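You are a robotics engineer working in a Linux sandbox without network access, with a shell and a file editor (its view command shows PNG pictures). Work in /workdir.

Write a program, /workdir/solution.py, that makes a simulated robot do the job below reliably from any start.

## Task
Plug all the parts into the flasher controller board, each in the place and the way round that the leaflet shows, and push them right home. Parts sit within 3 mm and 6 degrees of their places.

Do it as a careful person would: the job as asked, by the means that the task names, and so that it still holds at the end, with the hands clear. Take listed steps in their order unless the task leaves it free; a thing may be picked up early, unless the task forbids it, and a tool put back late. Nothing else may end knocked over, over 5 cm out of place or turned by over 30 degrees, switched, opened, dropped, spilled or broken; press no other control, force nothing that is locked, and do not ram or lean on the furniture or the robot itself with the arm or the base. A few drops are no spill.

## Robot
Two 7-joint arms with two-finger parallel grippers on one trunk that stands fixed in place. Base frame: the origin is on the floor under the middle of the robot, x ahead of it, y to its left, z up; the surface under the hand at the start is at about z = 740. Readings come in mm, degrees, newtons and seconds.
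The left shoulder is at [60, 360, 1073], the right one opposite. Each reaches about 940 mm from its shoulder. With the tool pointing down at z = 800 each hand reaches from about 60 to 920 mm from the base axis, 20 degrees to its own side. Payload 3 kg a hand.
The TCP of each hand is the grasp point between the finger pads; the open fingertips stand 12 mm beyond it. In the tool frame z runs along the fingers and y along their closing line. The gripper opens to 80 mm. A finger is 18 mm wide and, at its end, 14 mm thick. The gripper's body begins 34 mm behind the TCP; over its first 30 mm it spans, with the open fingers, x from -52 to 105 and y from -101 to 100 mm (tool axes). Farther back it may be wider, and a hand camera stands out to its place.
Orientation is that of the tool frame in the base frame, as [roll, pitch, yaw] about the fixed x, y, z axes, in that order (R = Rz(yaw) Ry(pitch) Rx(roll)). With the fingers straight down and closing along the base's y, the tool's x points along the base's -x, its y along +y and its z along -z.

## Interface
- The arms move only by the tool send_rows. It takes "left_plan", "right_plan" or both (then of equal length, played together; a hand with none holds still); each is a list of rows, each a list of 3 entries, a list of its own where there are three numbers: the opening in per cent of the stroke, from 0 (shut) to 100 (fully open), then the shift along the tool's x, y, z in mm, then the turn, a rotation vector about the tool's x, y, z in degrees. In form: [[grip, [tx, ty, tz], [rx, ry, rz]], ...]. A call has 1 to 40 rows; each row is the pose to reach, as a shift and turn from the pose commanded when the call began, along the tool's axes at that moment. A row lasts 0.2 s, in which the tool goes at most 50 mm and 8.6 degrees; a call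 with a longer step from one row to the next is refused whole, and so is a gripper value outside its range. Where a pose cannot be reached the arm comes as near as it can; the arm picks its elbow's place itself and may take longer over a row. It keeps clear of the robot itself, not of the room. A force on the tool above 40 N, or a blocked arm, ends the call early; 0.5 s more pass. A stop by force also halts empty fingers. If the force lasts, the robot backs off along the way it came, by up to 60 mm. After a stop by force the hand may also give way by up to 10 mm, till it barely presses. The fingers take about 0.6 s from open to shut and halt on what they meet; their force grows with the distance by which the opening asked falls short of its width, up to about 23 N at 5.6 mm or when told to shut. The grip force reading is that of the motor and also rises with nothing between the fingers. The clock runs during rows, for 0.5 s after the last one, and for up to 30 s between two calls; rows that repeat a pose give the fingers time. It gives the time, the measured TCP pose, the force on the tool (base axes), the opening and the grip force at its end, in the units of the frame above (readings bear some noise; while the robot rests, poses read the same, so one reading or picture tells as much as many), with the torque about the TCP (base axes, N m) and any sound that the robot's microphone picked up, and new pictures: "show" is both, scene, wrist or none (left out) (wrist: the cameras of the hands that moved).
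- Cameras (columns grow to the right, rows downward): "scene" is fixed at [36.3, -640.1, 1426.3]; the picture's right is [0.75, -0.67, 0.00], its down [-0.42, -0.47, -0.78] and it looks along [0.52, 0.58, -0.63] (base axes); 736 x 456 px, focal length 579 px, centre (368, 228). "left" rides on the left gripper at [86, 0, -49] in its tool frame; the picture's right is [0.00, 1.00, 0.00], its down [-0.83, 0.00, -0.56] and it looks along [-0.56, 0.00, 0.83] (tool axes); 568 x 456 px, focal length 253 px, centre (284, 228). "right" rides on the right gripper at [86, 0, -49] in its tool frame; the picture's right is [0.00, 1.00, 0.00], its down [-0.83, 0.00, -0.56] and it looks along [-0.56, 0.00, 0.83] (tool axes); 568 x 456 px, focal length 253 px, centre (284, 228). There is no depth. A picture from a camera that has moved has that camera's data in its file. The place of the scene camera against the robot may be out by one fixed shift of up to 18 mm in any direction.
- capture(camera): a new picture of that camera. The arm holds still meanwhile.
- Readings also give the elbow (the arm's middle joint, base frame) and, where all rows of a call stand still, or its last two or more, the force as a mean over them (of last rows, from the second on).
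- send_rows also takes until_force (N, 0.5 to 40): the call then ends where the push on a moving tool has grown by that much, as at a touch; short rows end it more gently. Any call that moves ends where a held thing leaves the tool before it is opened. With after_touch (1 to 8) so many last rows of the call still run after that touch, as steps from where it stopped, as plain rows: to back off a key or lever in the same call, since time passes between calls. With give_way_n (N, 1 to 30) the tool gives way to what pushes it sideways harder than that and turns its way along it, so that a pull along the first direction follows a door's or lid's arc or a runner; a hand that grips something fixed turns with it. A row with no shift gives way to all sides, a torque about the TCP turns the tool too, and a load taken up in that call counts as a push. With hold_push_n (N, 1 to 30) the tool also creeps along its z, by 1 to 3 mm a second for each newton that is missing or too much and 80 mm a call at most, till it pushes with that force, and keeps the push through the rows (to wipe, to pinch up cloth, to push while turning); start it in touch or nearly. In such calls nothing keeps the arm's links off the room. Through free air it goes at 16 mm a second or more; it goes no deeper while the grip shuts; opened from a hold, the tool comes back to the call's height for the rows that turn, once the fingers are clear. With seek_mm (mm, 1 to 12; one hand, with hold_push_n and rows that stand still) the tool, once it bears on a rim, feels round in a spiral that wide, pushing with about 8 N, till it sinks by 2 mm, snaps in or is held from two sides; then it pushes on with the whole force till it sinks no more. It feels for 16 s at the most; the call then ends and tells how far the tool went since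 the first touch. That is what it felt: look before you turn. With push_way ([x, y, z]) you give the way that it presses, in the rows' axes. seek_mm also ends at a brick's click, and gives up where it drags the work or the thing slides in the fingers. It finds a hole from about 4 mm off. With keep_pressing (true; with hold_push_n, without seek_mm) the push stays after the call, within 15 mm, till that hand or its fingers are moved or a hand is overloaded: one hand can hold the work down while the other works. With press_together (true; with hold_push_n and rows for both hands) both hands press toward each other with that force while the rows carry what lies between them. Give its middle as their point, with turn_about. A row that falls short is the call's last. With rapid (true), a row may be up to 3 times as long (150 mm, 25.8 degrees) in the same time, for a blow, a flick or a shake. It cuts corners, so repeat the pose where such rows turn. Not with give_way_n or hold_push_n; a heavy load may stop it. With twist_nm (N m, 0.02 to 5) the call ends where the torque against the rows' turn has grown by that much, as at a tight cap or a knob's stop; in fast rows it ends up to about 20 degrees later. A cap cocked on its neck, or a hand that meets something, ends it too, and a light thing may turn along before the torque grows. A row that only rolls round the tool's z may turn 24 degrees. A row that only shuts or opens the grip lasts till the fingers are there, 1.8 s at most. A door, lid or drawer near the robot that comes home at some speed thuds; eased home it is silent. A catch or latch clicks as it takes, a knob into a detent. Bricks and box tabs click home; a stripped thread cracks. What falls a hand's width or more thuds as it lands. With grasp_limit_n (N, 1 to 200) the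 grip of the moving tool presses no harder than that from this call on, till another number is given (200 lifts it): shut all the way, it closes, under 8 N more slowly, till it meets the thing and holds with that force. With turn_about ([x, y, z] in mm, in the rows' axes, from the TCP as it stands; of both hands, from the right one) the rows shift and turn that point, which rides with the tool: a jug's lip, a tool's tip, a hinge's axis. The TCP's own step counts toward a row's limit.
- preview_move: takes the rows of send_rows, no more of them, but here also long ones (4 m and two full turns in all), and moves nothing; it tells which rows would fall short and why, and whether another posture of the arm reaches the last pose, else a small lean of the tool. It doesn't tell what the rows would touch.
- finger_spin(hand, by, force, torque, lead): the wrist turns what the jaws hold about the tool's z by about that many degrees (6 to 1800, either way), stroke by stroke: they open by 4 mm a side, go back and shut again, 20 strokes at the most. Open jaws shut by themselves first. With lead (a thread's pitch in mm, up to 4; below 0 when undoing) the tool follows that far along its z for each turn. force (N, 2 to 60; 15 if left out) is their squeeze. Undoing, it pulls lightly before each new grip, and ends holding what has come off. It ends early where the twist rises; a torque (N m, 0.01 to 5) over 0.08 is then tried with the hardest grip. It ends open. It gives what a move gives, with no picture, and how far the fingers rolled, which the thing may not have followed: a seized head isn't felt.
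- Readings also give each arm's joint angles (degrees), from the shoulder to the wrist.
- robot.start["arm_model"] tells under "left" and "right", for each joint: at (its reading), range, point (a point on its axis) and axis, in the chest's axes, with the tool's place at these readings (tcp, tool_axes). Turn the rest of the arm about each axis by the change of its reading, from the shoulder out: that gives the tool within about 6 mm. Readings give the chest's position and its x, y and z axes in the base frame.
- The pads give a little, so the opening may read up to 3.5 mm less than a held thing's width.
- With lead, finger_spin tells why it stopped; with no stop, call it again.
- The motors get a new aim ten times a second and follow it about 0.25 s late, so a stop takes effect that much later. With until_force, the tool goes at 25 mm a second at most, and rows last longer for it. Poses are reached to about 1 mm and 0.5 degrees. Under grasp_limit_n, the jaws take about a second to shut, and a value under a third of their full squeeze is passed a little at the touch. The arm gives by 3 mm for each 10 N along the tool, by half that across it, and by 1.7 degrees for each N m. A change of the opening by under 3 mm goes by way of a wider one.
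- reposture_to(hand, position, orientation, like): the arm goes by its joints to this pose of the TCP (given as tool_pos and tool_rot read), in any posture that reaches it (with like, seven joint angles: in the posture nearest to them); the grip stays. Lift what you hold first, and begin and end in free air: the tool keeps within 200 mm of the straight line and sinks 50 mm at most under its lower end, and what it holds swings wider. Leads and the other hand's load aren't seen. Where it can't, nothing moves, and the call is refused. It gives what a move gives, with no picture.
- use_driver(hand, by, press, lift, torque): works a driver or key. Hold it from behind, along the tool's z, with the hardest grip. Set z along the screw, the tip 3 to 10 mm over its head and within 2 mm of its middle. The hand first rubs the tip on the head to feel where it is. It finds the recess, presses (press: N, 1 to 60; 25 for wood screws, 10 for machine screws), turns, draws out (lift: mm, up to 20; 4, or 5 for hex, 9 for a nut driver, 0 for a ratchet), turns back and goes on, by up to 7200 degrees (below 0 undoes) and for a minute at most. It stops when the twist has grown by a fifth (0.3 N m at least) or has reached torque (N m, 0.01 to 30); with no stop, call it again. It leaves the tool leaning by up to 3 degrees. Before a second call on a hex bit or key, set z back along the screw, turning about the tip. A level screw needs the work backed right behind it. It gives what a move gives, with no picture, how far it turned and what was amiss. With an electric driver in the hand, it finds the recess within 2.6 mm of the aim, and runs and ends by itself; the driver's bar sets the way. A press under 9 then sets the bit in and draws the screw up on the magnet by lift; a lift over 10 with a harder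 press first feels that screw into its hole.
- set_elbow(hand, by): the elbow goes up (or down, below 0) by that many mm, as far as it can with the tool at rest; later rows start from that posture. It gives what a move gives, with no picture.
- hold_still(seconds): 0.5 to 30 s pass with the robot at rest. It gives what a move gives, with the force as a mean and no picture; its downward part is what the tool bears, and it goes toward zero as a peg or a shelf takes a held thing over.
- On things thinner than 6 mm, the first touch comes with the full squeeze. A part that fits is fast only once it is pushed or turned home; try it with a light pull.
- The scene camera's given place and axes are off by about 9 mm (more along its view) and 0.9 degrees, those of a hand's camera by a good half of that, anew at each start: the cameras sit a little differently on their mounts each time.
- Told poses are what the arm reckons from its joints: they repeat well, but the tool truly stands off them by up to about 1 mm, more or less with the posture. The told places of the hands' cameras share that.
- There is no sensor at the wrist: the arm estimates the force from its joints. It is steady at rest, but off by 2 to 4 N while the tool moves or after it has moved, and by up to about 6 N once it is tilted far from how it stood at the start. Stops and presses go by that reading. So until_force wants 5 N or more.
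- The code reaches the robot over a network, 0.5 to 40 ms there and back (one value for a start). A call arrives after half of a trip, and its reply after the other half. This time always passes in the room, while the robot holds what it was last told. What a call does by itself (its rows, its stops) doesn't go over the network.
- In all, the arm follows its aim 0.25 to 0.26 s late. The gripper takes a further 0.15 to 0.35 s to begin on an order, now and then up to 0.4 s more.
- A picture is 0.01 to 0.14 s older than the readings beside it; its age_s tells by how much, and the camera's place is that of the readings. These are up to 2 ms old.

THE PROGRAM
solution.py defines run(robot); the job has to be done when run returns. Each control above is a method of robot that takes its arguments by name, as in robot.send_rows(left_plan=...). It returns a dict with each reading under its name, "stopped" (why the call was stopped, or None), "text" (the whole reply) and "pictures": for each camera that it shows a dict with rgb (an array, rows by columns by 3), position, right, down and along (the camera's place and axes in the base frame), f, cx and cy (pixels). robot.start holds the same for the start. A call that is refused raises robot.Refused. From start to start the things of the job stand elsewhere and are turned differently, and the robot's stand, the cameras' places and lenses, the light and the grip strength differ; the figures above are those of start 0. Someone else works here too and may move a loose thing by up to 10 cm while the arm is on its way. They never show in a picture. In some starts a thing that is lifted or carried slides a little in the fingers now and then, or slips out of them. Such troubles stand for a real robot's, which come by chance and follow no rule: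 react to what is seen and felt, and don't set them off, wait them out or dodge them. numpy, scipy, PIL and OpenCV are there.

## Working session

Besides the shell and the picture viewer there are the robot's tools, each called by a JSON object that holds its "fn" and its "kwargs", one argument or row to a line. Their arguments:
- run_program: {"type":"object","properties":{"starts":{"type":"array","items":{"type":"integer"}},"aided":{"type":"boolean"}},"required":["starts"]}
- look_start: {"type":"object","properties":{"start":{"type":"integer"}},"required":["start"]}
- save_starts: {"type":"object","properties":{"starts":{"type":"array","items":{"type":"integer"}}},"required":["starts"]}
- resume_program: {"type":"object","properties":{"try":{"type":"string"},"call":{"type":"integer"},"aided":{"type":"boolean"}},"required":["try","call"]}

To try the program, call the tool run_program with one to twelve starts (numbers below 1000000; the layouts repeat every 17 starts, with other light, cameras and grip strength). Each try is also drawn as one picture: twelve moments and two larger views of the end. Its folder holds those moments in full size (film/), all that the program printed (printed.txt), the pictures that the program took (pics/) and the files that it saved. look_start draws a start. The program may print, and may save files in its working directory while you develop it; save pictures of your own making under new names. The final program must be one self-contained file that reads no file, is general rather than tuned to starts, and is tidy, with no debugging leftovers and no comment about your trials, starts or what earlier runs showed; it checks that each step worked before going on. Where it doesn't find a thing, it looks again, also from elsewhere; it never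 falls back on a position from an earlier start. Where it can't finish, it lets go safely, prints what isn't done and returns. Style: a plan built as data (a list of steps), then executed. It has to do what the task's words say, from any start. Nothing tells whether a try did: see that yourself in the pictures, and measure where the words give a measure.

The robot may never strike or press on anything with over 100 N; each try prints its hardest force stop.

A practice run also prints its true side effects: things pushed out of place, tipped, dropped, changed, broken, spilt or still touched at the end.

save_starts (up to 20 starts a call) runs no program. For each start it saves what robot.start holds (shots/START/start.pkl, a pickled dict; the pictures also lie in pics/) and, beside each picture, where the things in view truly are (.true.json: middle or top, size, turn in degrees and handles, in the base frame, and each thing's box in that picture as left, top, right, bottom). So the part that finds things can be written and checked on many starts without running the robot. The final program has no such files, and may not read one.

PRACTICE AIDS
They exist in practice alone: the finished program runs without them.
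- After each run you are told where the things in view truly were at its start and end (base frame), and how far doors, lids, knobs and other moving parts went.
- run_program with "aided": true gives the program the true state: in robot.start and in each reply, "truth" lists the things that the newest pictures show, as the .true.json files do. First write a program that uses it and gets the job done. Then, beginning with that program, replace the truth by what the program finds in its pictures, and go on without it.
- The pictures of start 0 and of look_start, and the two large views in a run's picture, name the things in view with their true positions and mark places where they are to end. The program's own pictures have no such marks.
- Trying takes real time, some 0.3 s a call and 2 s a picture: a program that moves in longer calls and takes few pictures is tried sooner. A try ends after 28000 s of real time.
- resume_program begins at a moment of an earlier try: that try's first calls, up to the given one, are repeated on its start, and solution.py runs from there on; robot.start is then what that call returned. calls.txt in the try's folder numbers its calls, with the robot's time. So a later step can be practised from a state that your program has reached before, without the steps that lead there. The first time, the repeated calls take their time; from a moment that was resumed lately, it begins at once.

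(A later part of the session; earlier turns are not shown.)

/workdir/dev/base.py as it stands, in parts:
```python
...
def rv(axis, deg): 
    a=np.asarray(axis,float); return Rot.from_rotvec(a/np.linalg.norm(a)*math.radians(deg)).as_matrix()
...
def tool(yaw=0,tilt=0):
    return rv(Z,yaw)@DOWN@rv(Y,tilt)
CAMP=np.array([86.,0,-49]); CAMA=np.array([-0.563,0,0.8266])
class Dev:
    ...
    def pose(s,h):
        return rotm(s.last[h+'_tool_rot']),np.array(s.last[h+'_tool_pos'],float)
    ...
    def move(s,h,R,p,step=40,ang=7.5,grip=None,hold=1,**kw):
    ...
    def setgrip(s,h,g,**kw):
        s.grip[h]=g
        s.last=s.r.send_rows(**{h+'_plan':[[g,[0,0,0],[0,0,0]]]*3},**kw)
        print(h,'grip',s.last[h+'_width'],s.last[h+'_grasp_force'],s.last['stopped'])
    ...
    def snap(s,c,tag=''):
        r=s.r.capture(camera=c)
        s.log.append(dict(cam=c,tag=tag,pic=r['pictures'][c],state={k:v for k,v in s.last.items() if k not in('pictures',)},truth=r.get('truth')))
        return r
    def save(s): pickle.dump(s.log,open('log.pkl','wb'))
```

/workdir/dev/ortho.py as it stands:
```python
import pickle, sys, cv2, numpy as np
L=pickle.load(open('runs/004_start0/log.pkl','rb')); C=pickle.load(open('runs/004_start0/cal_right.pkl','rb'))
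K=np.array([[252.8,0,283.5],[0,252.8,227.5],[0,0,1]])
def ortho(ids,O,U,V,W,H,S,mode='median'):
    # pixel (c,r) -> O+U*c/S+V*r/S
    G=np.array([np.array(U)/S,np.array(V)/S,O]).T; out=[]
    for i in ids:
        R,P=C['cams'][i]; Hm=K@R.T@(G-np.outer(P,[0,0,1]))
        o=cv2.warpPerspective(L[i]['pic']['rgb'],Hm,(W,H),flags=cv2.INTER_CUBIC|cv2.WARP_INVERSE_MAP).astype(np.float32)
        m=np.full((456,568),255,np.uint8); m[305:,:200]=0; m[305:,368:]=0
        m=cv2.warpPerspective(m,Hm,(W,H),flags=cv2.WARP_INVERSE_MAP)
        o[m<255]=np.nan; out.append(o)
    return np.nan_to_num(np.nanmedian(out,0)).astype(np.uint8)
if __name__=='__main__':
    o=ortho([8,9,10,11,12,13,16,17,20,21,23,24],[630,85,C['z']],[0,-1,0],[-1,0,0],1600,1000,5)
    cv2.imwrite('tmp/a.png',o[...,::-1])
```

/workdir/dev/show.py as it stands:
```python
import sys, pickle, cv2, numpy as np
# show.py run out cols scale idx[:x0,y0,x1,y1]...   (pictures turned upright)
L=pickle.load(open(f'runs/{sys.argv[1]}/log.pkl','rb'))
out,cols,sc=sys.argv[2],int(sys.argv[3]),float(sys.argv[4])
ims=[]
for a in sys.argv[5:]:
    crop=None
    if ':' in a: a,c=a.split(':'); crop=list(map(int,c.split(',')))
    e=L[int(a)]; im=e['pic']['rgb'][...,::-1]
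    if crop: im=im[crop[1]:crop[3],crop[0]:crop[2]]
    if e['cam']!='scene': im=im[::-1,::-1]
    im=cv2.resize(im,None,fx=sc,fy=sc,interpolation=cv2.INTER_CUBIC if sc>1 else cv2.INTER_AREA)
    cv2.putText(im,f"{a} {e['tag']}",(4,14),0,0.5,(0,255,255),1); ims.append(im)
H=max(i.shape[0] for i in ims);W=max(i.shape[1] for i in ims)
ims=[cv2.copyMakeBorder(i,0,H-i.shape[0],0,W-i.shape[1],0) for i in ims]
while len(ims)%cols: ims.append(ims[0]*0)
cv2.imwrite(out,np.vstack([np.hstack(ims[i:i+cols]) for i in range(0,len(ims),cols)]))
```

View /workdir/tmp/a.png

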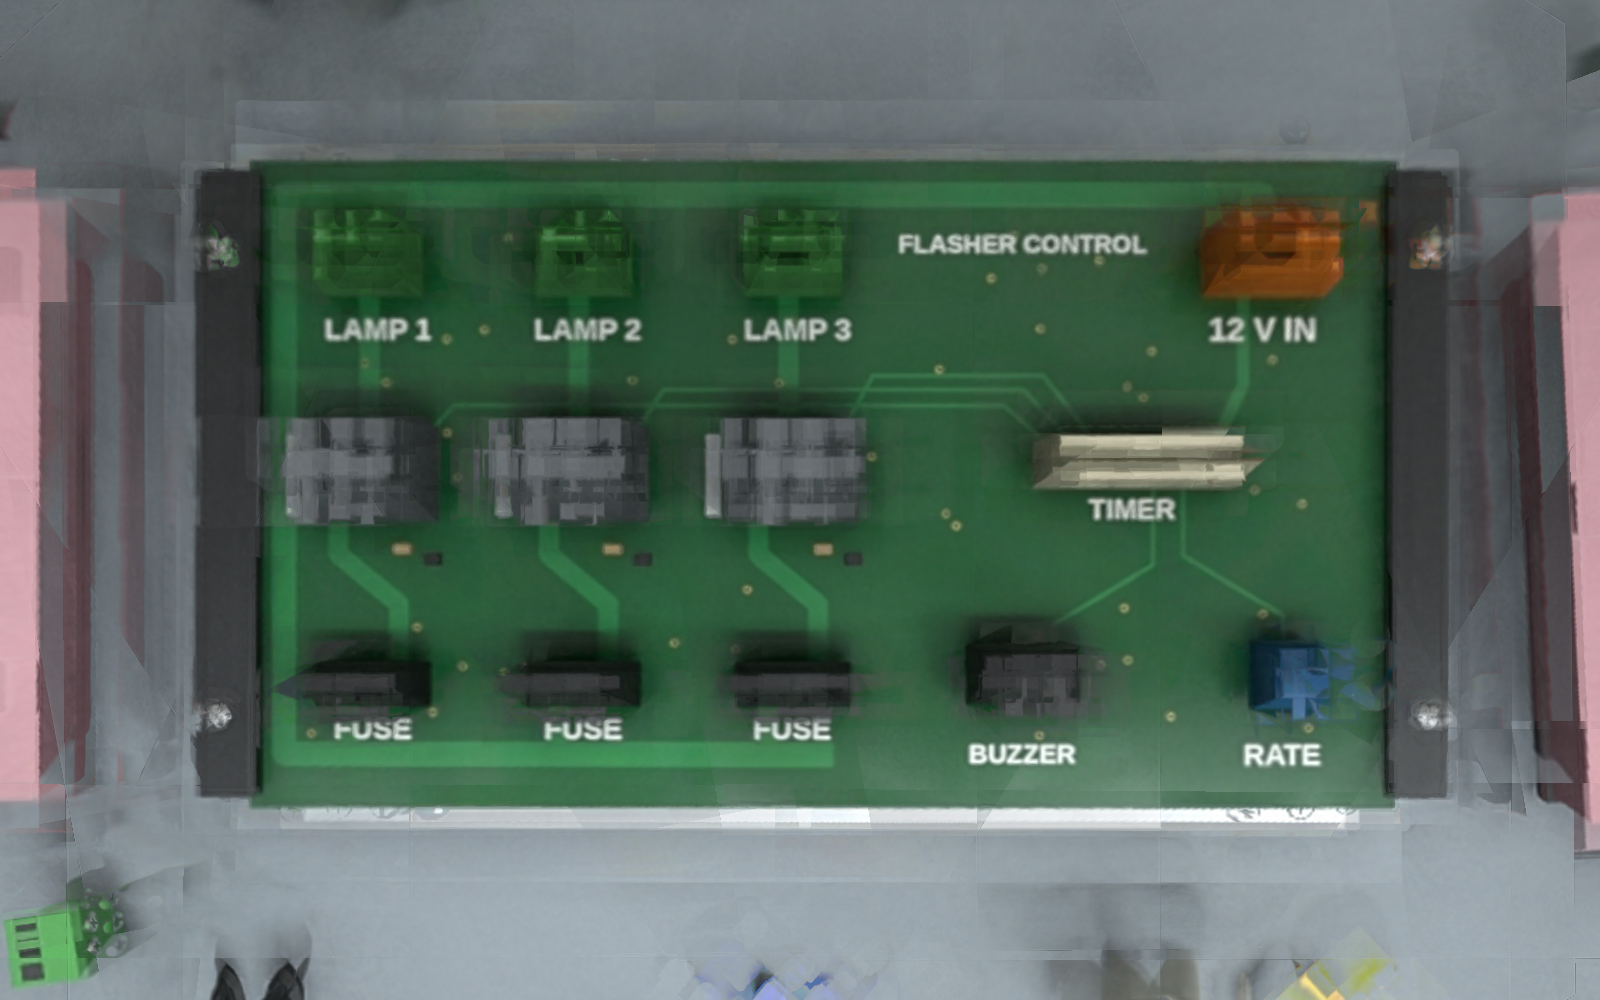

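```bash
cd /workdir; echo $PYTHONPATH; python3 -c "import cv2,scipy,numpy;print(cv2.__version__,scipy.__version__,numpy.__version__)"; python3 dev/sweep.py
```

```text
4.12.0 1.16.1 2.3.5
green 776.0 [[0.9, 777.0], [0.94, 775.5], [0.94, 776.5], [0.95, 776.0]]
orange 776.0 [[0.93, 777.0], [0.93, 775.5], [0.96, 776.5], [0.96, 776.0]]
relay 779.0 [[0.82, 778.0], [0.88, 779.5], [0.9, 778.5], [0.93, 779.0]]
timer 777.0 [[0.9, 778.0], [0.92, 776.5], [0.94, 777.5], [0.94, 777.0]]
fuse 776.0 [[0.81, 777.0], [0.88, 775.5], [0.88, 776.5], [0.9, 776.0]]
buzz 775.5 [[0.72, 776.5], [0.72, 775.0], [0.76, 776.0], [0.76, 775.5]]
pot 783.5 [[0.81, 782.5], [0.82, 784.0], [0.83, 783.0], [0.83, 783.5]]
shaft 783.0 [[0.82, 784.0], [0.83, 782.5], [0.85, 783.5], [0.86, 783.0]]
```

View /workdir/tmp/a.png

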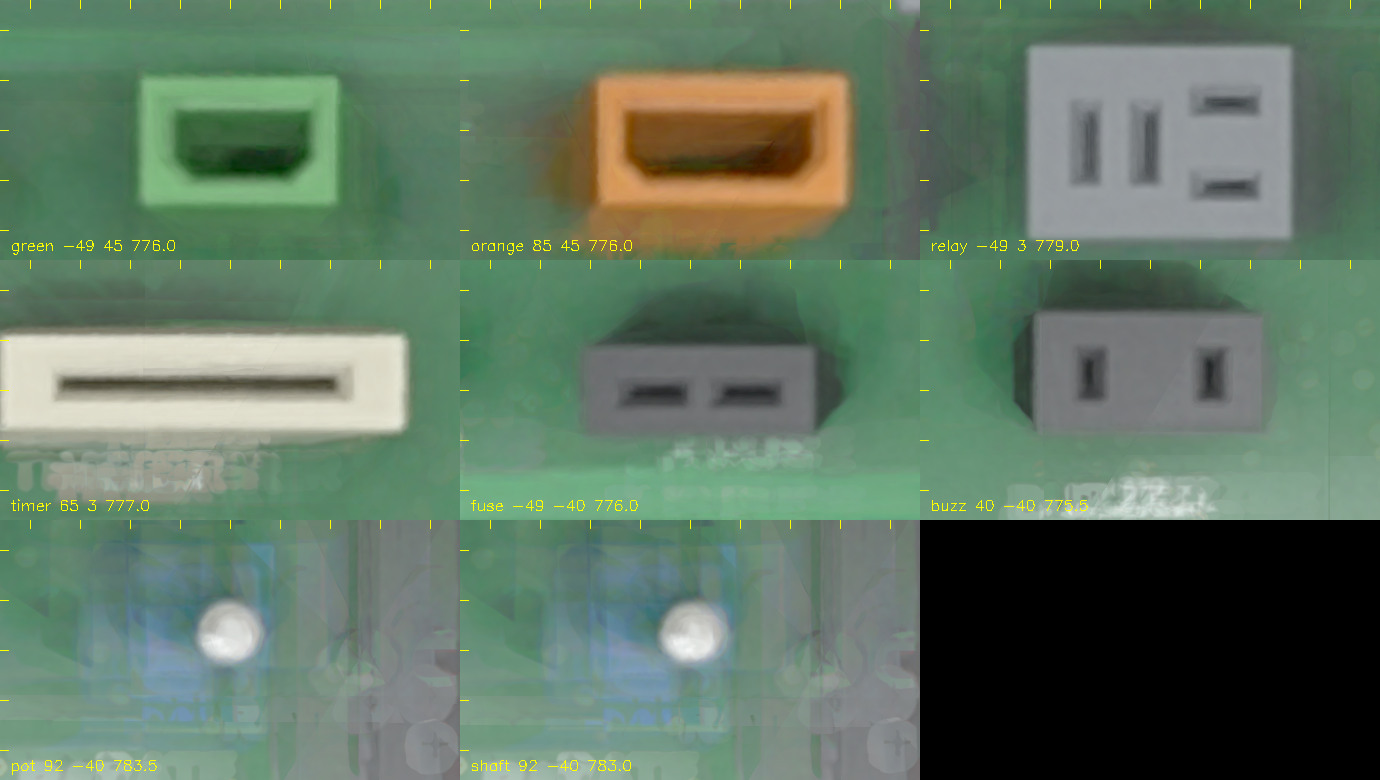

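```bash
cd /workdir; cat > dev/iktest.py <<'E'
import pickle, numpy as np, math
from scipy.spatial.transform import Rotation as Rot
np.set_printoptions(suppress=True,precision=1,linewidth=150)
st=pickle.load(open('shots/0/start.pkl','rb')); L=pickle.load(open('runs/004_start0/log.pkl','rb'))
m=st['arm_model']['right']; c=np.array(st['chest position'])
P=np.array(m['point'])+c; A=np.array(m['axis']); A/=np.linalg.norm(A,axis=1)[:,None]; at=np.array(m['at'])
def fk(q):
    R=np.eye(3); t=np.zeros(3); ps=[];ax=[]
    for i in range(7):
        ps.append(R@P[i]+t); ax.append(R@A[i]); Ri=Rot.from_rotvec(A[i]*math.radians(q[i]-at[i])).as_matrix()
        t=t+R@(P[i]-Ri@P[i]); R=R@Ri
    p=R@(np.array(m['tcp'])+c)+t; ax=np.array(ax)
    return R@np.array(m['tool_axes']).T,p,np.vstack([np.cross(ax,p-np.array(ps)).T/1000,ax.T])
def track(q,R1,p1,W,k,qref):
    R0,p0,_=fk(q); w=Rot.from_matrix(R1@R0.T).as_rotvec(); n=max(1,int(math.ceil(max(np.linalg.norm(p1-p0)/40,np.linalg.norm(w)*57.3/7.5))))*2
    for s in list(np.arange(1,n+1)/n)+[1]*7:
        R,p,J=fk(q); e=np.r_[(p0+s*(p1-p0)-p)/1000,Rot.from_matrix(Rot.from_rotvec(w*s).as_matrix()@R0@R.T).as_rotvec()]
        Ji=W[:,None]*J.T@np.linalg.inv(J*W@J.T+1e-6*np.eye(6))
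        q=q+np.degrees(Ji@e)+(np.eye(7)-Ji@J)@(k*(qref-q))
    return q
for k in (0,0.01,0.03):
  errs=[]
  for i in range(6,31):
    a,b=L[i-1]['state'],L[i]['state']; q0=np.array(a['right_joint angles']); q1=np.array(b['right_joint angles'])
    R1=Rot.from_euler('xyz',b['right_tool_rot'],degrees=True).as_matrix()
    q=track(q0,R1,np.array(b['right_tool_pos']),np.ones(7),k,at); errs.append(abs(q-q1).max())
    if k==0 and i%4==0: print(q1,q-q1,fk(q1)[1]-b['right_tool_pos'])
  print(k,np.array(errs))
E
python3 dev/iktest.py
```

```text
[12.7 41.8  7.6 96.3  6.  74.6 16.7] [ 0.   0.  -0.1 -0.   0.1  0.  -0. ] [-0.3  0.3  0. ]
[ 26.7  24.7   3.8 125.4  -3.7  29.8  33.1] [-0.1 -0.   0.   0.   0.  -0.  -0. ] [-0.2  0.5 -0.1]
[ 33.3  19.2  -8.9 134.3   6.4  26.7  99.1] [ 0.1  0.  -0.  -0.   0.1  0.1 -0. ] [ 0.2 -0.2  0. ]
[ 13.7  30.2  22.9 118.2 -20.3  35.6 -39.5] [-0.1 -0.   0.1 -0.  -0.   0.  -0. ] [-0.2 -0.2 -0.5]
[   5.4   27.9   30.6  125.3  -43.5   28.6 -109.9] [ 0.1 -0.1 -0.1 -0.   0.1  0.1 -0.1] [-0.3  0.4 -0.4]
[  0.6  23.6  -3.2 133.2  -0.1  53.1  -2.5] [ 0.1 -0.  -0.2 -0.   0.   0.1 -0.1] [-0.   0.3 -0.4]
0 [0.2 0.1 0.1 0.  0.1 0.1 0.1 0.1 0.1 0.1 0.1 0.2 0.  0.1 0.1 0.1 0.1 0.1 0.1 0.1 0.2 3.2 0.2 0.3 1. ]
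0.01 [0.3 0.1 0.2 0.2 0.2 0.2 0.1 0.1 0.2 0.1 0.2 0.4 0.7 0.7 0.4 0.3 0.7 0.2 0.2 1.1 0.9 2.8 0.1 0.9 1.5]
0.03 [0.6 0.2 0.5 0.5 0.6 0.4 0.1 0.1 0.3 0.1 0.4 1.1 1.4 1.7 1.1 0.8 1.8 0.6 0.3 2.7 2.3 2.3 0.4 2.9 5.5]
```

```bash
cd /workdir; cat >> dev/base.py <<'E'
def put(d,h,yaw,p,force=12):
    d.move(h,tool(yaw),np.array(p)+[0,0,22]); d.move(h,tool(yaw),np.array(p)+[0,0,22]); d.snap(h,'over')
    d.move(h,tool(yaw),np.array(p)+[0,0,-4],step=3,until_force=force,hold=0); print('   z above home',round(d.pose(h)[1][2]-p[2],1),[l for l in d.last['text'].split('\n') if 'sound' in l or 'heard' in l])
    d.snap(h,'in')
E
cat > dev/e3.py <<'E'
def run(robot):
    d=Dev(robot); h='right'
    B=np.array([533.2,-79.6,766.8])
    S=lambda u,v,z:B+[v,-u,z]
    P=np.array([500,-40,960.])
    Rv=tool(-90,-30); ray=Rv@(-CAMP)/np.linalg.norm(CAMP)
    def viewer(dist): d.move('left',Rv,P-ray*(dist-99))
    d.move('left',tool(),[500,250,1000]); viewer(260)
    d.setgrip(h,25)
    d.move(h,tool(0),[500,-120,960]); d.snap('left','hand')
    d.move(h,tool(0),[500,-70,930]); d.snap('left','hand')
    d.move(h,tool(90),[500,-60,930]); d.snap('left','hand')
    d.move(h,tool(90),[500,-10,960]); d.snap('left','hand')
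    d.move(h,tool(90,-50),P+[0,40,0]); d.snap('left','hand')
    d.move(h,tool(0),[500,-200,960])
    jobs=[('orange',(417,-383,762),106+90,50,S(86,44,9.2+14.5),0),
          ('green',(438,79,762),8+90,40,S(-90,44,9.2+14.5),0),
          ('timer',(573,-306,785),3+90,25,S(62,2,10.2+28),90),
          ('relay',(341,-45,772),172+180-360,40,S(-6,2,12.2+21),90),
          ('buzzer',(415,-147,763),-47+90,50,S(40,-38,8.7+14),0),
          ('knob',(410,41,758),0,45,S(92,-38,9+18),0)]
    for name,c,yaw,g,tgt,yt in jobs:
        print('==',name)
        if name=='orange': yaw-=180; yt=180
        c=np.array(c,float); viewer(330)
        d.move(h,tool(yaw/2),[500,-150,900],grip=g)
        d.move(h,tool(yaw),c+[0,0,60]); d.move(h,tool(yaw),c+[0,0,25]); d.snap(h,name)
        d.move(h,tool(yaw),c,step=15); d.snap(h,name)
        d.setgrip(h,0); d.snap(h,name)
        d.move(h,tool(yaw),c+[0,0,70],step=20); d.snap(h,name)
        d.move(h,tool(yaw/2+45),[500,-120,940])
        d.move(h,tool(90,-50),P); viewer(140); d.snap('left',name)
        d.move(h,tool(90,-50)@rv(Z,45),P); d.snap('left',name)
        d.move(h,tool(90,-20),P); d.snap('left',name)
        viewer(330)
        d.move(h,tool(90),[500,-100,900])
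        d.move(h,tool(yt),tgt+[0,0,70])
        put(d,h,yt,tgt)
        d.move(h,tool(yt),d.pose(h)[1]+[0,0,-8],step=2,until_force=18,hold=0); print(d.last['text']); print('   z above home',round(d.pose(h)[1][2]-tgt[2],1))
        d.setgrip(h,g); d.move(h,tool(yt),tgt+[0,0,60],step=20); r=d.snap(h,name+' done'); print([t for t in r['truth'] if np.linalg.norm(np.array(t['centre'])-tgt)<25])
        d.move(h,tool(yt/2),[500,-150,900])
        d.save()
E
cat dev/base.py dev/e3.py > solution.py
```

```text
(no output)
```

{"fn": "run_program", "kwargs": {
  "starts": [0],
  "aided": true
}}

```text
start 0: the program ran to its end; ended at 249 s after 206 calls; force stops 0; side effects: none; picture: runs/005_start0/film.png
truly, at the start (base frame, mm): relay middle [655.0, 32.0, 758.0], turned -9.0 degrees; red fuse middle [629.0, 158.0, 742.0], turned -106.0 degrees; green terminal plug middle [438.0, 79.0, 751.0], turned 8.0 degrees; relay middle [650.0, 120.0, 758.0], turned -25.0 degrees; yellow fuse middle [409.0, -195.0, 742.0], turned 132.0 degrees; green terminal plug middle [660.0, -4.0, 751.0], turned -106.0 degrees; relay middle [341.0, -45.0, 758.0], turned 172.0 degrees; blue fuse middle [410.0, -74.0, 742.0], turned -133.0 degrees; green terminal plug middle [637.0, -299.0, 751.0], turned 164.0 degrees; orange terminal plug middle [417.0, -383.0, 751.0], turned 106.0 degrees; timer card middle [573.0, -306.0, 769.0], turned -87.0 degrees; buzzer middle [415.0, -147.0, 752.0], turned -47.0 degrees; black knob middle [410.0, 41.0, 749.0], turned -94.0 degrees; parts holder middle [533.0, 132.0, 748.0], turned -90.0 degrees; parts holder middle [531.0, -285.0, 748.0], turned -87.0 degrees; leaflet middle [829.0, -45.0, 873.0], turned -91.0 degrees
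truly, at the end (base frame, mm): relay middle [655.0, 32.0, 758.0], turned -9.0 degrees; red fuse middle [629.0, 158.0, 742.0], turned -106.0 degrees; green terminal plug middle [577.0, 11.0, 780.0], turned -89.0 degrees; relay middle [650.0, 120.0, 758.0], turned -25.0 degrees; yellow fuse middle [409.0, -195.0, 742.0], turned 132.0 degrees; green terminal plug middle [660.0, -4.0, 751.0], turned -106.0 degrees; relay middle [535.0, -74.0, 787.0], turned -90.0 degrees; blue fuse middle [410.0, -74.0, 742.0], turned -133.0 degrees; green terminal plug middle [637.0, -299.0, 751.0], turned 164.0 degrees; orange terminal plug middle [577.0, -170.0, 783.0], turned -92.0 degrees; timer card middle [535.0, -142.0, 789.0], turned -90.0 degrees; buzzer middle [495.0, -120.0, 780.0], turned -90.0 degrees; black knob middle [495.0, -172.0, 783.0], turned -94.0 degrees; parts holder middle [531.0, -285.0, 748.0], turned -87.0 degrees; parts holder middle [526.0, 131.0, 748.0], turned -90.0 degrees; leaflet middle [829.0, -45.0, 873.0], turned -91.0 degrees
2] [ 0.1 -0.4  0.3] F [-0.4, 0.2, 0.9] w 18.2 q [-24.0, 8.8, 53.0, 136.1, 74.7, 37.7, -80.3]
right t 231.9 err [ 6.2 -5.6  3.1] [ 2.1  1.1 -1.1] F [9.2, -14.6, 7.1] w 18.2 q [-36.8, 12.3, 69.1, 134.4, 15.3, 31.0, -70.3]
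left t 233.7 err [ 1.9 -3.9  8.4] [ 1.5  0.7 -0.1] F [1.1, -1.4, -0.1] w 80.0 q [14.5, -4.7, 0.5, 143.0, 43.0, 43.0, -107.3]
right t 235.2 err [0.1 0.1 0.3] [-0.1 -0.2  0.1] F [-0.3, 1.3, -0.1] w 18.2 q [-18.2, 14.1, 48.0, 134.7, -17.8, 37.0, -46.8]
right t 238.6 err [-0.2  0.2 -0.1] [ 0.1  0.2 -0.1] F [-1.4, 0.8, 0.6] w 18.2 q [-8.6, 11.2, 30.5, 142.2, -11.5, 28.8, 31.7]
right t 239.8 err [-0.2 -0.4 -0.6] [ 0.  -0.2  0.3] F [-1.1, 0.4, 1.3] w 18.2 q [-6.3, 19.4, 26.3, 141.2, -22.7, 22.7, 39.5]
right t 240.7 err [-0.1 -0.1  0.4] [-0.  -0.2 -0.2] F [-0.7, -0.6, 1.2] w 18.2 q [-6.3, 19.2, 26.4, 141.3, -22.4, 22.8, 39.7]
STOP stopped in row 9 (right hand): the force on the tool changed by as much as was asked; the commanded pose now lies on the row's line, as far along as the tool got
right t 243.1 err [ 0.1 -0.2  9. ] [-0.1  0.3 -0.2] F [-0.5, -0.6, 1.2] w 18.2 q [-4.5, 22.2, 24.0, 140.2, -24.7, 21.5, 41.4]
   z above home 5.0 []
right t 244.4 err [-0.6 -0.3  0.7] [0.1 0.3 0.2] F [-1.9, -3.6, 5.3] w 18.1 q [-3.9, 23.3, 23.0, 140.1, -25.8, 20.3, 41.7]
time_s: 244.4
left_tool_pos: [501.8, 186.7, 967.1]
left_tool_rot: [-179.2, 28.5, 90.3]
left_wrist_force: [0.5, -0.9, 0.2]
left_wrist_torque: [0.06, 0.02, -0.06]
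left_width: 80.0
left_grasp_force: 0.0
left_joint angles: [14.5, -4.6, 0.6, 143.0, 42.9, 43.0, -107.2]
left_elbow: [115.0, 345.1, 1395.2]
right_tool_pos: [494.7, -172.1, 791.5]
right_tool_rot: [179.9, -0.3, -179.8]
right_wrist_force: [-1.9, -3.6, 5.3]
right_wrist_torque: [0.1, 0.1, 0.16]
right_width: 18.1
right_grasp_force: 23.1
right_joint angles: [-3.9, 23.3, 23.0, 140.1, -25.8, 20.3, 41.7]
right_elbow: [256.9, -340.9, 1332.9]
right joints allow a turn about the tool's z of: [140.0, -280.0]
chest position: [-0.1, 0.1, 1072.9]
chest axes: [[1.0, 0.0, 0.0001], [0.0, 1.0, 0.0], [-0.0001, 0.0, 1.0]]
heard: snap
   z above home -2.3
right grip 36.1 0.1 None
right t 247.9 err [ 0.2  1.  -1. ] [-0.3  0.  -0.2] F [-1.7, 0.1, 0.6] w 36.1 q [-8.9, 13.2, 30.5, 142.0, -15.3, 27.5, 34.8]
[{'name': 'black knob', 'centre': [495.0, -172.0, 783.0], 'size': [21.0, 20.0, 18.0], 'yaw': -94.0, 'tilt': 0, 'foot_top_z': [774.0, 792.0]}]
right t 249.1 err [ 0.  -0.2 -0.2] [ 0.   0.2 -0.2] F [-1.2, -0.8, 0.4] w 36.1 q [-9.4, 7.5, 34.3, 139.5, -7.3, 34.6, 30.9]
```

```bash
cd /workdir; grep -nE "==|heard|above home|grip |STOP|^\[|wrist_force" runs/005_start0/printed.txt | grep -v left_wrist | cut -c1-130 | sed 's/stopped in row//; s/the force on the tool changed by as much.*/until/'; echo; grep -E "err" runs/005_start0/printed.txt | awk '{s=$0; gsub(/[\[\]]/," ",s); split(s,a," "); if (a[5]^2+a[6]^2+a[7]^2>9) print $0}' | cut -c1-140 | head -24
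```

```text
3:right grip 20.0 0.1 None
10:== orange
16:right grip 21.1 23.0 None
28:STOP  8 (right hand): until
30:   z above home 6.9 []
31:STOP  4 (right hand): until
44:right_wrist_force: [-1.0, -1.4, 2.5]
54:   z above home 6.8
55:right grip 40.0 0.0 None
57:[{'name': 'orange terminal plug', 'centre': [577.0, -170.0, 783.0], 'size': [22.0, 14.0, 23.0], 'yaw': -92.0, 'tilt': 23, 'foot
59:== green
65:right grip 15.7 23.2 None
77:STOP  7 (right hand): until
79:   z above home 10.1 []
92:right_wrist_force: [-2.3, -1.0, 10.5]
101:heard: snap
102:   z above home 6.9
103:right grip 31.6 0.1 None
105:[{'name': 'green terminal plug', 'centre': [577.0, 11.0, 780.0], 'size': [16.0, 14.0, 23.0], 'yaw': -89.0, 'tilt': 4, 'foot_to
107:== timer
113:right grip 4.3 23.0 None
125:STOP  9 (right hand): until
127:   z above home 1.9 []
140:right_wrist_force: [-4.7, -0.6, 12.8]
149:heard: snap
150:   z above home -0.6
151:right grip 20.4 0.0 None
153:[{'name': 'timer card', 'centre': [535.0, -142.0, 789.0], 'size': [40.0, 5.0, 40.0], 'yaw': -90.0, 'tilt': 1, 'foot_top_z': [7
155:== relay
161:right grip 15.1 23.3 None
173:STOP  9 (right hand): until
175:   z above home 5.0 []
188:right_wrist_force: [-3.9, -2.8, 11.4]
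197:   z above home 2.0
198:right grip 32.1 0.1 None
200:[{'name': 'relay', 'centre': [535.0, -74.0, 787.0], 'size': [23.0, 16.0, 37.0], 'yaw': -90.0, 'tilt': 1, 'foot_top_z': [769.0,
202:== buzzer
208:right grip 22.0 23.2 None
220:STOP  9 (right hand): until
222:   z above home 1.0 ['heard: snap']
223:STOP  4 (right hand): until
236:right_wrist_force: [-0.4, 0.0, 3.8]
246:   z above home 1.0
247:right grip 40.0 0.1 None
249:[{'name': 'buzzer', 'centre': [495.0, -120.0, 780.0], 'size': [23.0, 23.0, 24.0], 'yaw': -90.0, 'tilt': 1, 'foot_top_z': [767.
251:== knob
257:right grip 18.2 22.9 None
269:STOP  9 (right hand): until
271:   z above home 5.0 []
284:right_wrist_force: [-1.9, -3.6, 5.3]
293:heard: snap
294:   z above home -2.3
295:right grip 36.1 0.1 None
297:[{'name': 'black knob', 'centre': [495.0, -172.0, 783.0], 'size': [21.0, 20.0, 18.0], 'yaw': -94.0, 'tilt': 0, 'foot_top_z': [

right t 42.4 err [ 7.6 -5.4  3.1] [ 1.7  0.9 -1.1] F [8.7, -15.2, 9.3] w 21.1 q [-36.4, 12.4, 68.8, 134.3, 14.1, 31.0, -69.4]
left t 44.1 err [ 1.6 -4.7  8.3] [1.2 0.7 0. ] F [0.1, -1.5, 0.8] w 80.0 q [20.5, -4.7, -5.3, 143.2, 42.9, 42.7, -107.2]
right t 52.9 err [ 0.2  0.1 10.9] [ 0.2 -0.2  0.2] F [-0.6, -0.3, 2.7] w 21.1 q [-26.3, 40.0, 44.6, 122.5, -48.4, 36.8, -127.5]
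right t 54.5 err [0.5 0.1 7.9] [ 0.2 -0.1 -0.2] F [-1.0, -1.4, 2.5] w 21.1 q [-26.1, 40.0, 44.4, 122.4, -48.3, 36.9, -127.2]
right t 67.8 err [ 0.3 -0.1  6.7] [ 0.6 -0.7 -0.2] F [-3.4, -2.4, 18.3] w 31.3 q [12.5, 42.8, 34.8, 116.7, -44.8, 33.4, -19.0]
right t 71.0 err [-1.7 -0.9 -7.5] [-0.6  0.7  0.1] F [-1.4, -0.8, 0.3] w 15.7 q [7.1, 37.1, 42.1, 118.2, -38.6, 40.2, -23.5]
right t 81.8 err [ 6.7 -5.8  2.7] [ 1.7  0.7 -0.9] F [9.1, -14.1, 9.0] w 15.6 q [-34.5, 11.3, 67.0, 134.4, 16.3, 31.1, -71.2]
left t 83.5 err [ 0.3 -4.6  7.4] [0.9 0.7 0.3] F [-0.3, -1.8, -1.1] w 80.0 q [19.0, -4.8, -3.9, 143.4, 43.6, 42.6, -107.6]
right t 92.0 err [ 0.8 -0.1 14.1] [ 0.1  0.1 -0.2] F [-0.5, 0.1, 2.7] w 15.6 q [15.9, 40.1, 20.5, 106.0, -21.4, 37.7, 49.2]
right t 93.4 err [-0.1 -0.1  4.8] [-0.1  0.2  0.3] F [-2.3, -1.0, 10.5] w 15.6 q [16.0, 40.6, 20.3, 105.8, -21.6, 37.7, 48.8]
right t 96.7 err [-1.1  0.1 -3.9] [-0.1 -0.4 -0.1] F [-1.1, -0.2, 0.4] w 31.6 q [15.0, 34.5, 22.0, 107.7, -19.3, 41.1, 48.2]
right t 120.2 err [ 7.  -5.3  4. ] [ 1.8  0.7 -1.3] F [7.7, -13.3, 9.0] w 4.3 q [-36.1, 11.7, 68.6, 134.5, 15.4, 30.8, -70.1]
left t 121.9 err [ 1.8 -4.5  7. ] [0.8 0.6 0.2] F [0.3, -1.6, 0.0] w 80.0 q [17.7, -4.5, -2.6, 143.2, 43.9, 42.6, -108.0]
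right t 128.9 err [ 0.  -0.1  5.9] [-0.1  0.3 -0.2] F [-0.1, 0.4, -3.0] w 4.3 q [-11.9, 28.9, 33.4, 130.3, -32.8, 29.3, -42.2]
right t 130.3 err [-0.2  0.2  5.5] [-0.1 -0.4  0.3] F [-4.7, -0.6, 12.8] w 4.4 q [-11.3, 29.1, 32.7, 130.5, -34.0, 28.4, -41.7]
right t 134.2 err [ 0.1 -0.3 -4.1] [ 0.   0.1 -0.2] F [-1.6, 0.9, -0.4] w 20.4 q [-17.1, 21.3, 40.2, 131.9, -24.5, 34.1, -48.0]
right t 158.8 err [ 6.7 -6.3  3.2] [ 2.   0.8 -1.1] F [7.9, -14.4, 9.2] w 15.1 q [-36.9, 12.0, 69.3, 134.6, 15.3, 30.8, -70.4]
left t 160.6 err [ 1.1 -4.2  6.6] [0.6 0.5 0. ] F [0.8, -0.6, -0.6] w 80.0 q [16.4, -4.6, -1.5, 143.3, 44.3, 42.7, -108.6]
right t 167.5 err [ 0.1 -0.5  9. ] [-0.1 -0.1 -0.4] F [-3.1, -0.5, 1.3] w 15.1 q [-4.6, 33.3, 33.6, 123.7, -34.7, 32.5, -34.8]
right t 168.9 err [0.1 0.1 5. ] [-0.2  0.   0. ] F [-3.9, -2.8, 11.4] w 15.1 q [-4.3, 33.7, 33.3, 123.5, -35.1, 32.4, -35.0]
right t 172.2 err [-0.5  0.7 -4.5] [0.2 0.2 0. ] F [0.2, 0.1, -0.3] w 32.1 q [-9.0, 26.9, 39.3, 125.1, -28.0, 36.9, -39.7]
right t 194.4 err [ 7.  -4.7  3.4] [ 1.9  0.8 -1.2] F [7.3, -14.5, 5.8] w 22.0 q [-36.4, 12.1, 68.9, 134.4, 15.0, 30.8, -70.0]
left t 196.1 err [ 0.8 -4.9  7.8] [1.2 1.1 0.1] F [0.1, -0.9, -1.0] w 80.0 q [15.4, -4.7, -0.3, 143.1, 43.3, 43.1, -107.2]
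right t 205.5 err [ 0.1 -0.7  5. ] [-0.3 -0.2 -0.1] F [-0.3, 0.3, 3.0] w 22.0 q [3.3, 25.7, 22.1, 135.7, -26.4, 22.4, 48.1]
```

```bash
cd /workdir; python3 dev/show.py 005_start0 tmp/a.png 3 1.1 0 1 2 3 4 9; python3 -c "
import pickle
L=pickle.load(open('runs/005_start0/log.pkl','rb'))
print([(i,e['cam'][0],e['tag']) for i,e in enumerate(L)][5:16],len(L))"
```

```text
[(5, 'r', 'orange'), (6, 'r', 'orange'), (7, 'r', 'orange'), (8, 'r', 'orange'), (9, 'l', 'orange'), (10, 'l', 'orange'), (11, 'l', 'orange'), (12, 'r', 'over'), (13, 'r', 'in'), (14, 'r', 'orange done'), (15, 'r', 'green')] 65
```

View /workdir/tmp/a.png

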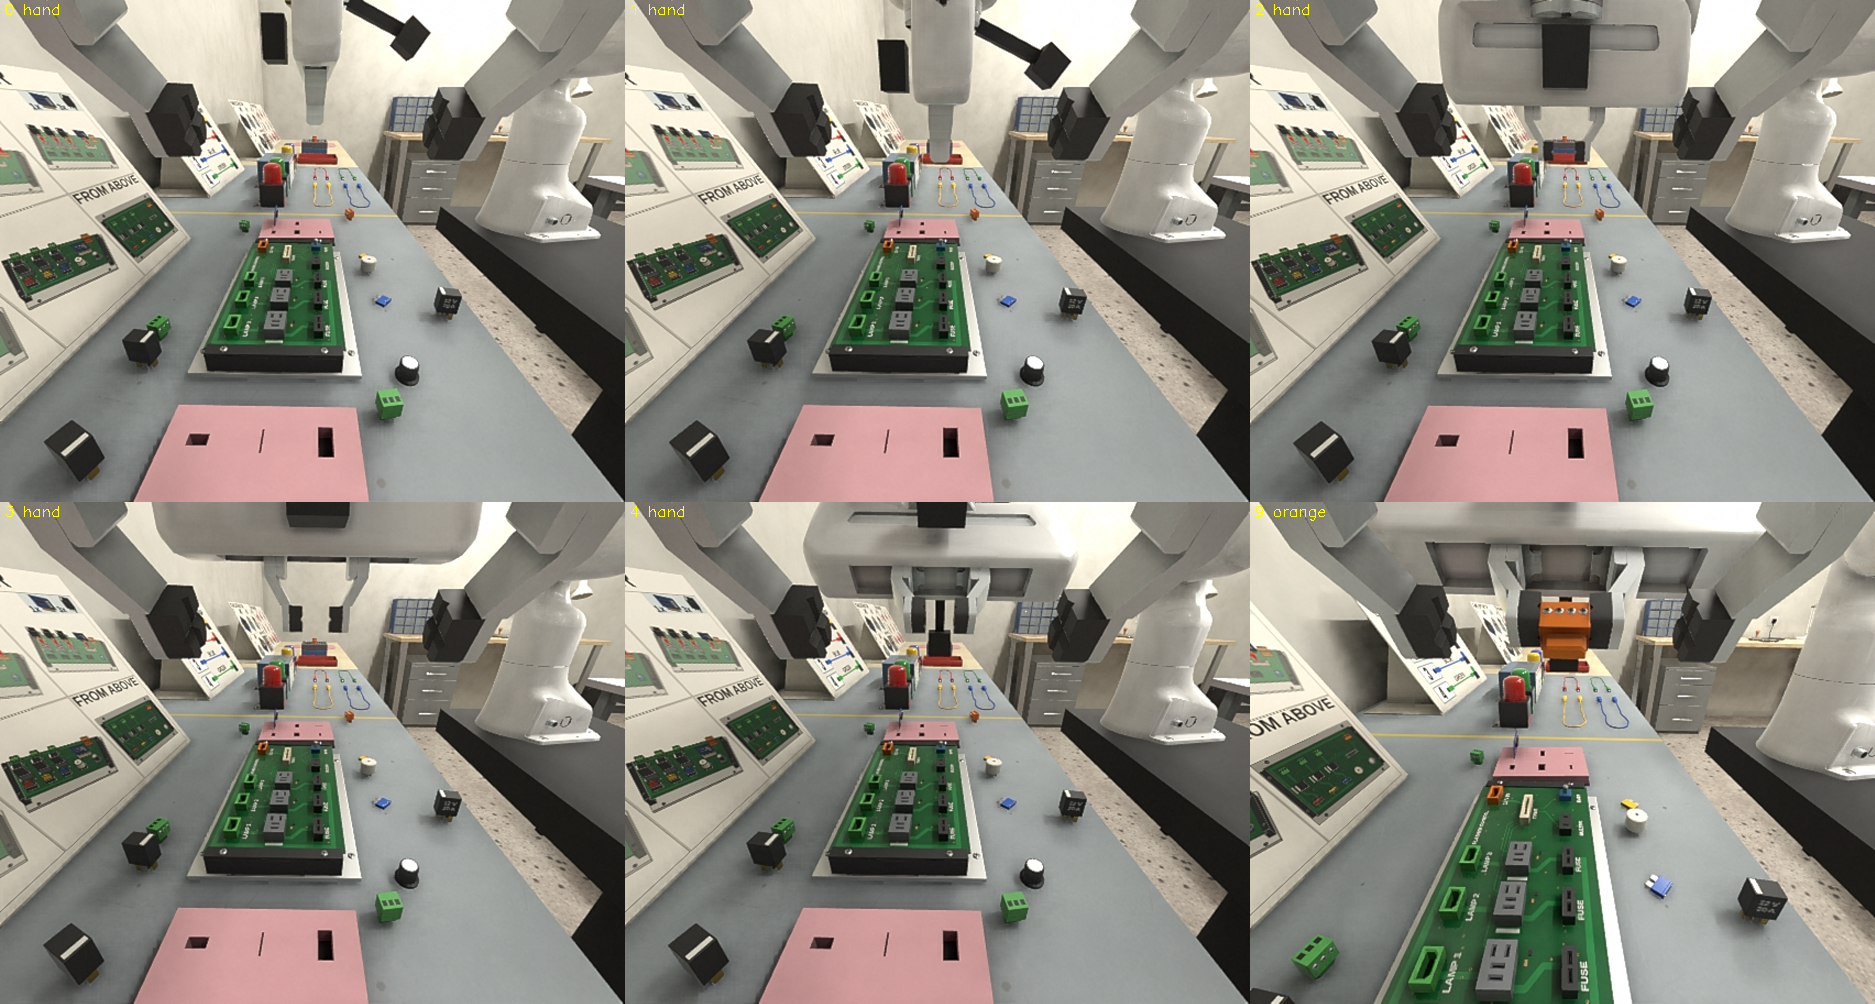

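```bash
cd /workdir; python3 dev/show.py 005_start0 tmp/a.png 6 3 $(for k in 0 1 2; do for b in 9 19 29 39 49 59; do echo $((b+k)):235,290,335,400; done; done);  python3 dev/show.py 005_start0 tmp/b.png 6 2.6 $(for k in 1 3 7; do for b in 5 15 25 35 45 55; do echo $((b+k)):226,250,342,400; done; done)
```

```text
(no output)
```

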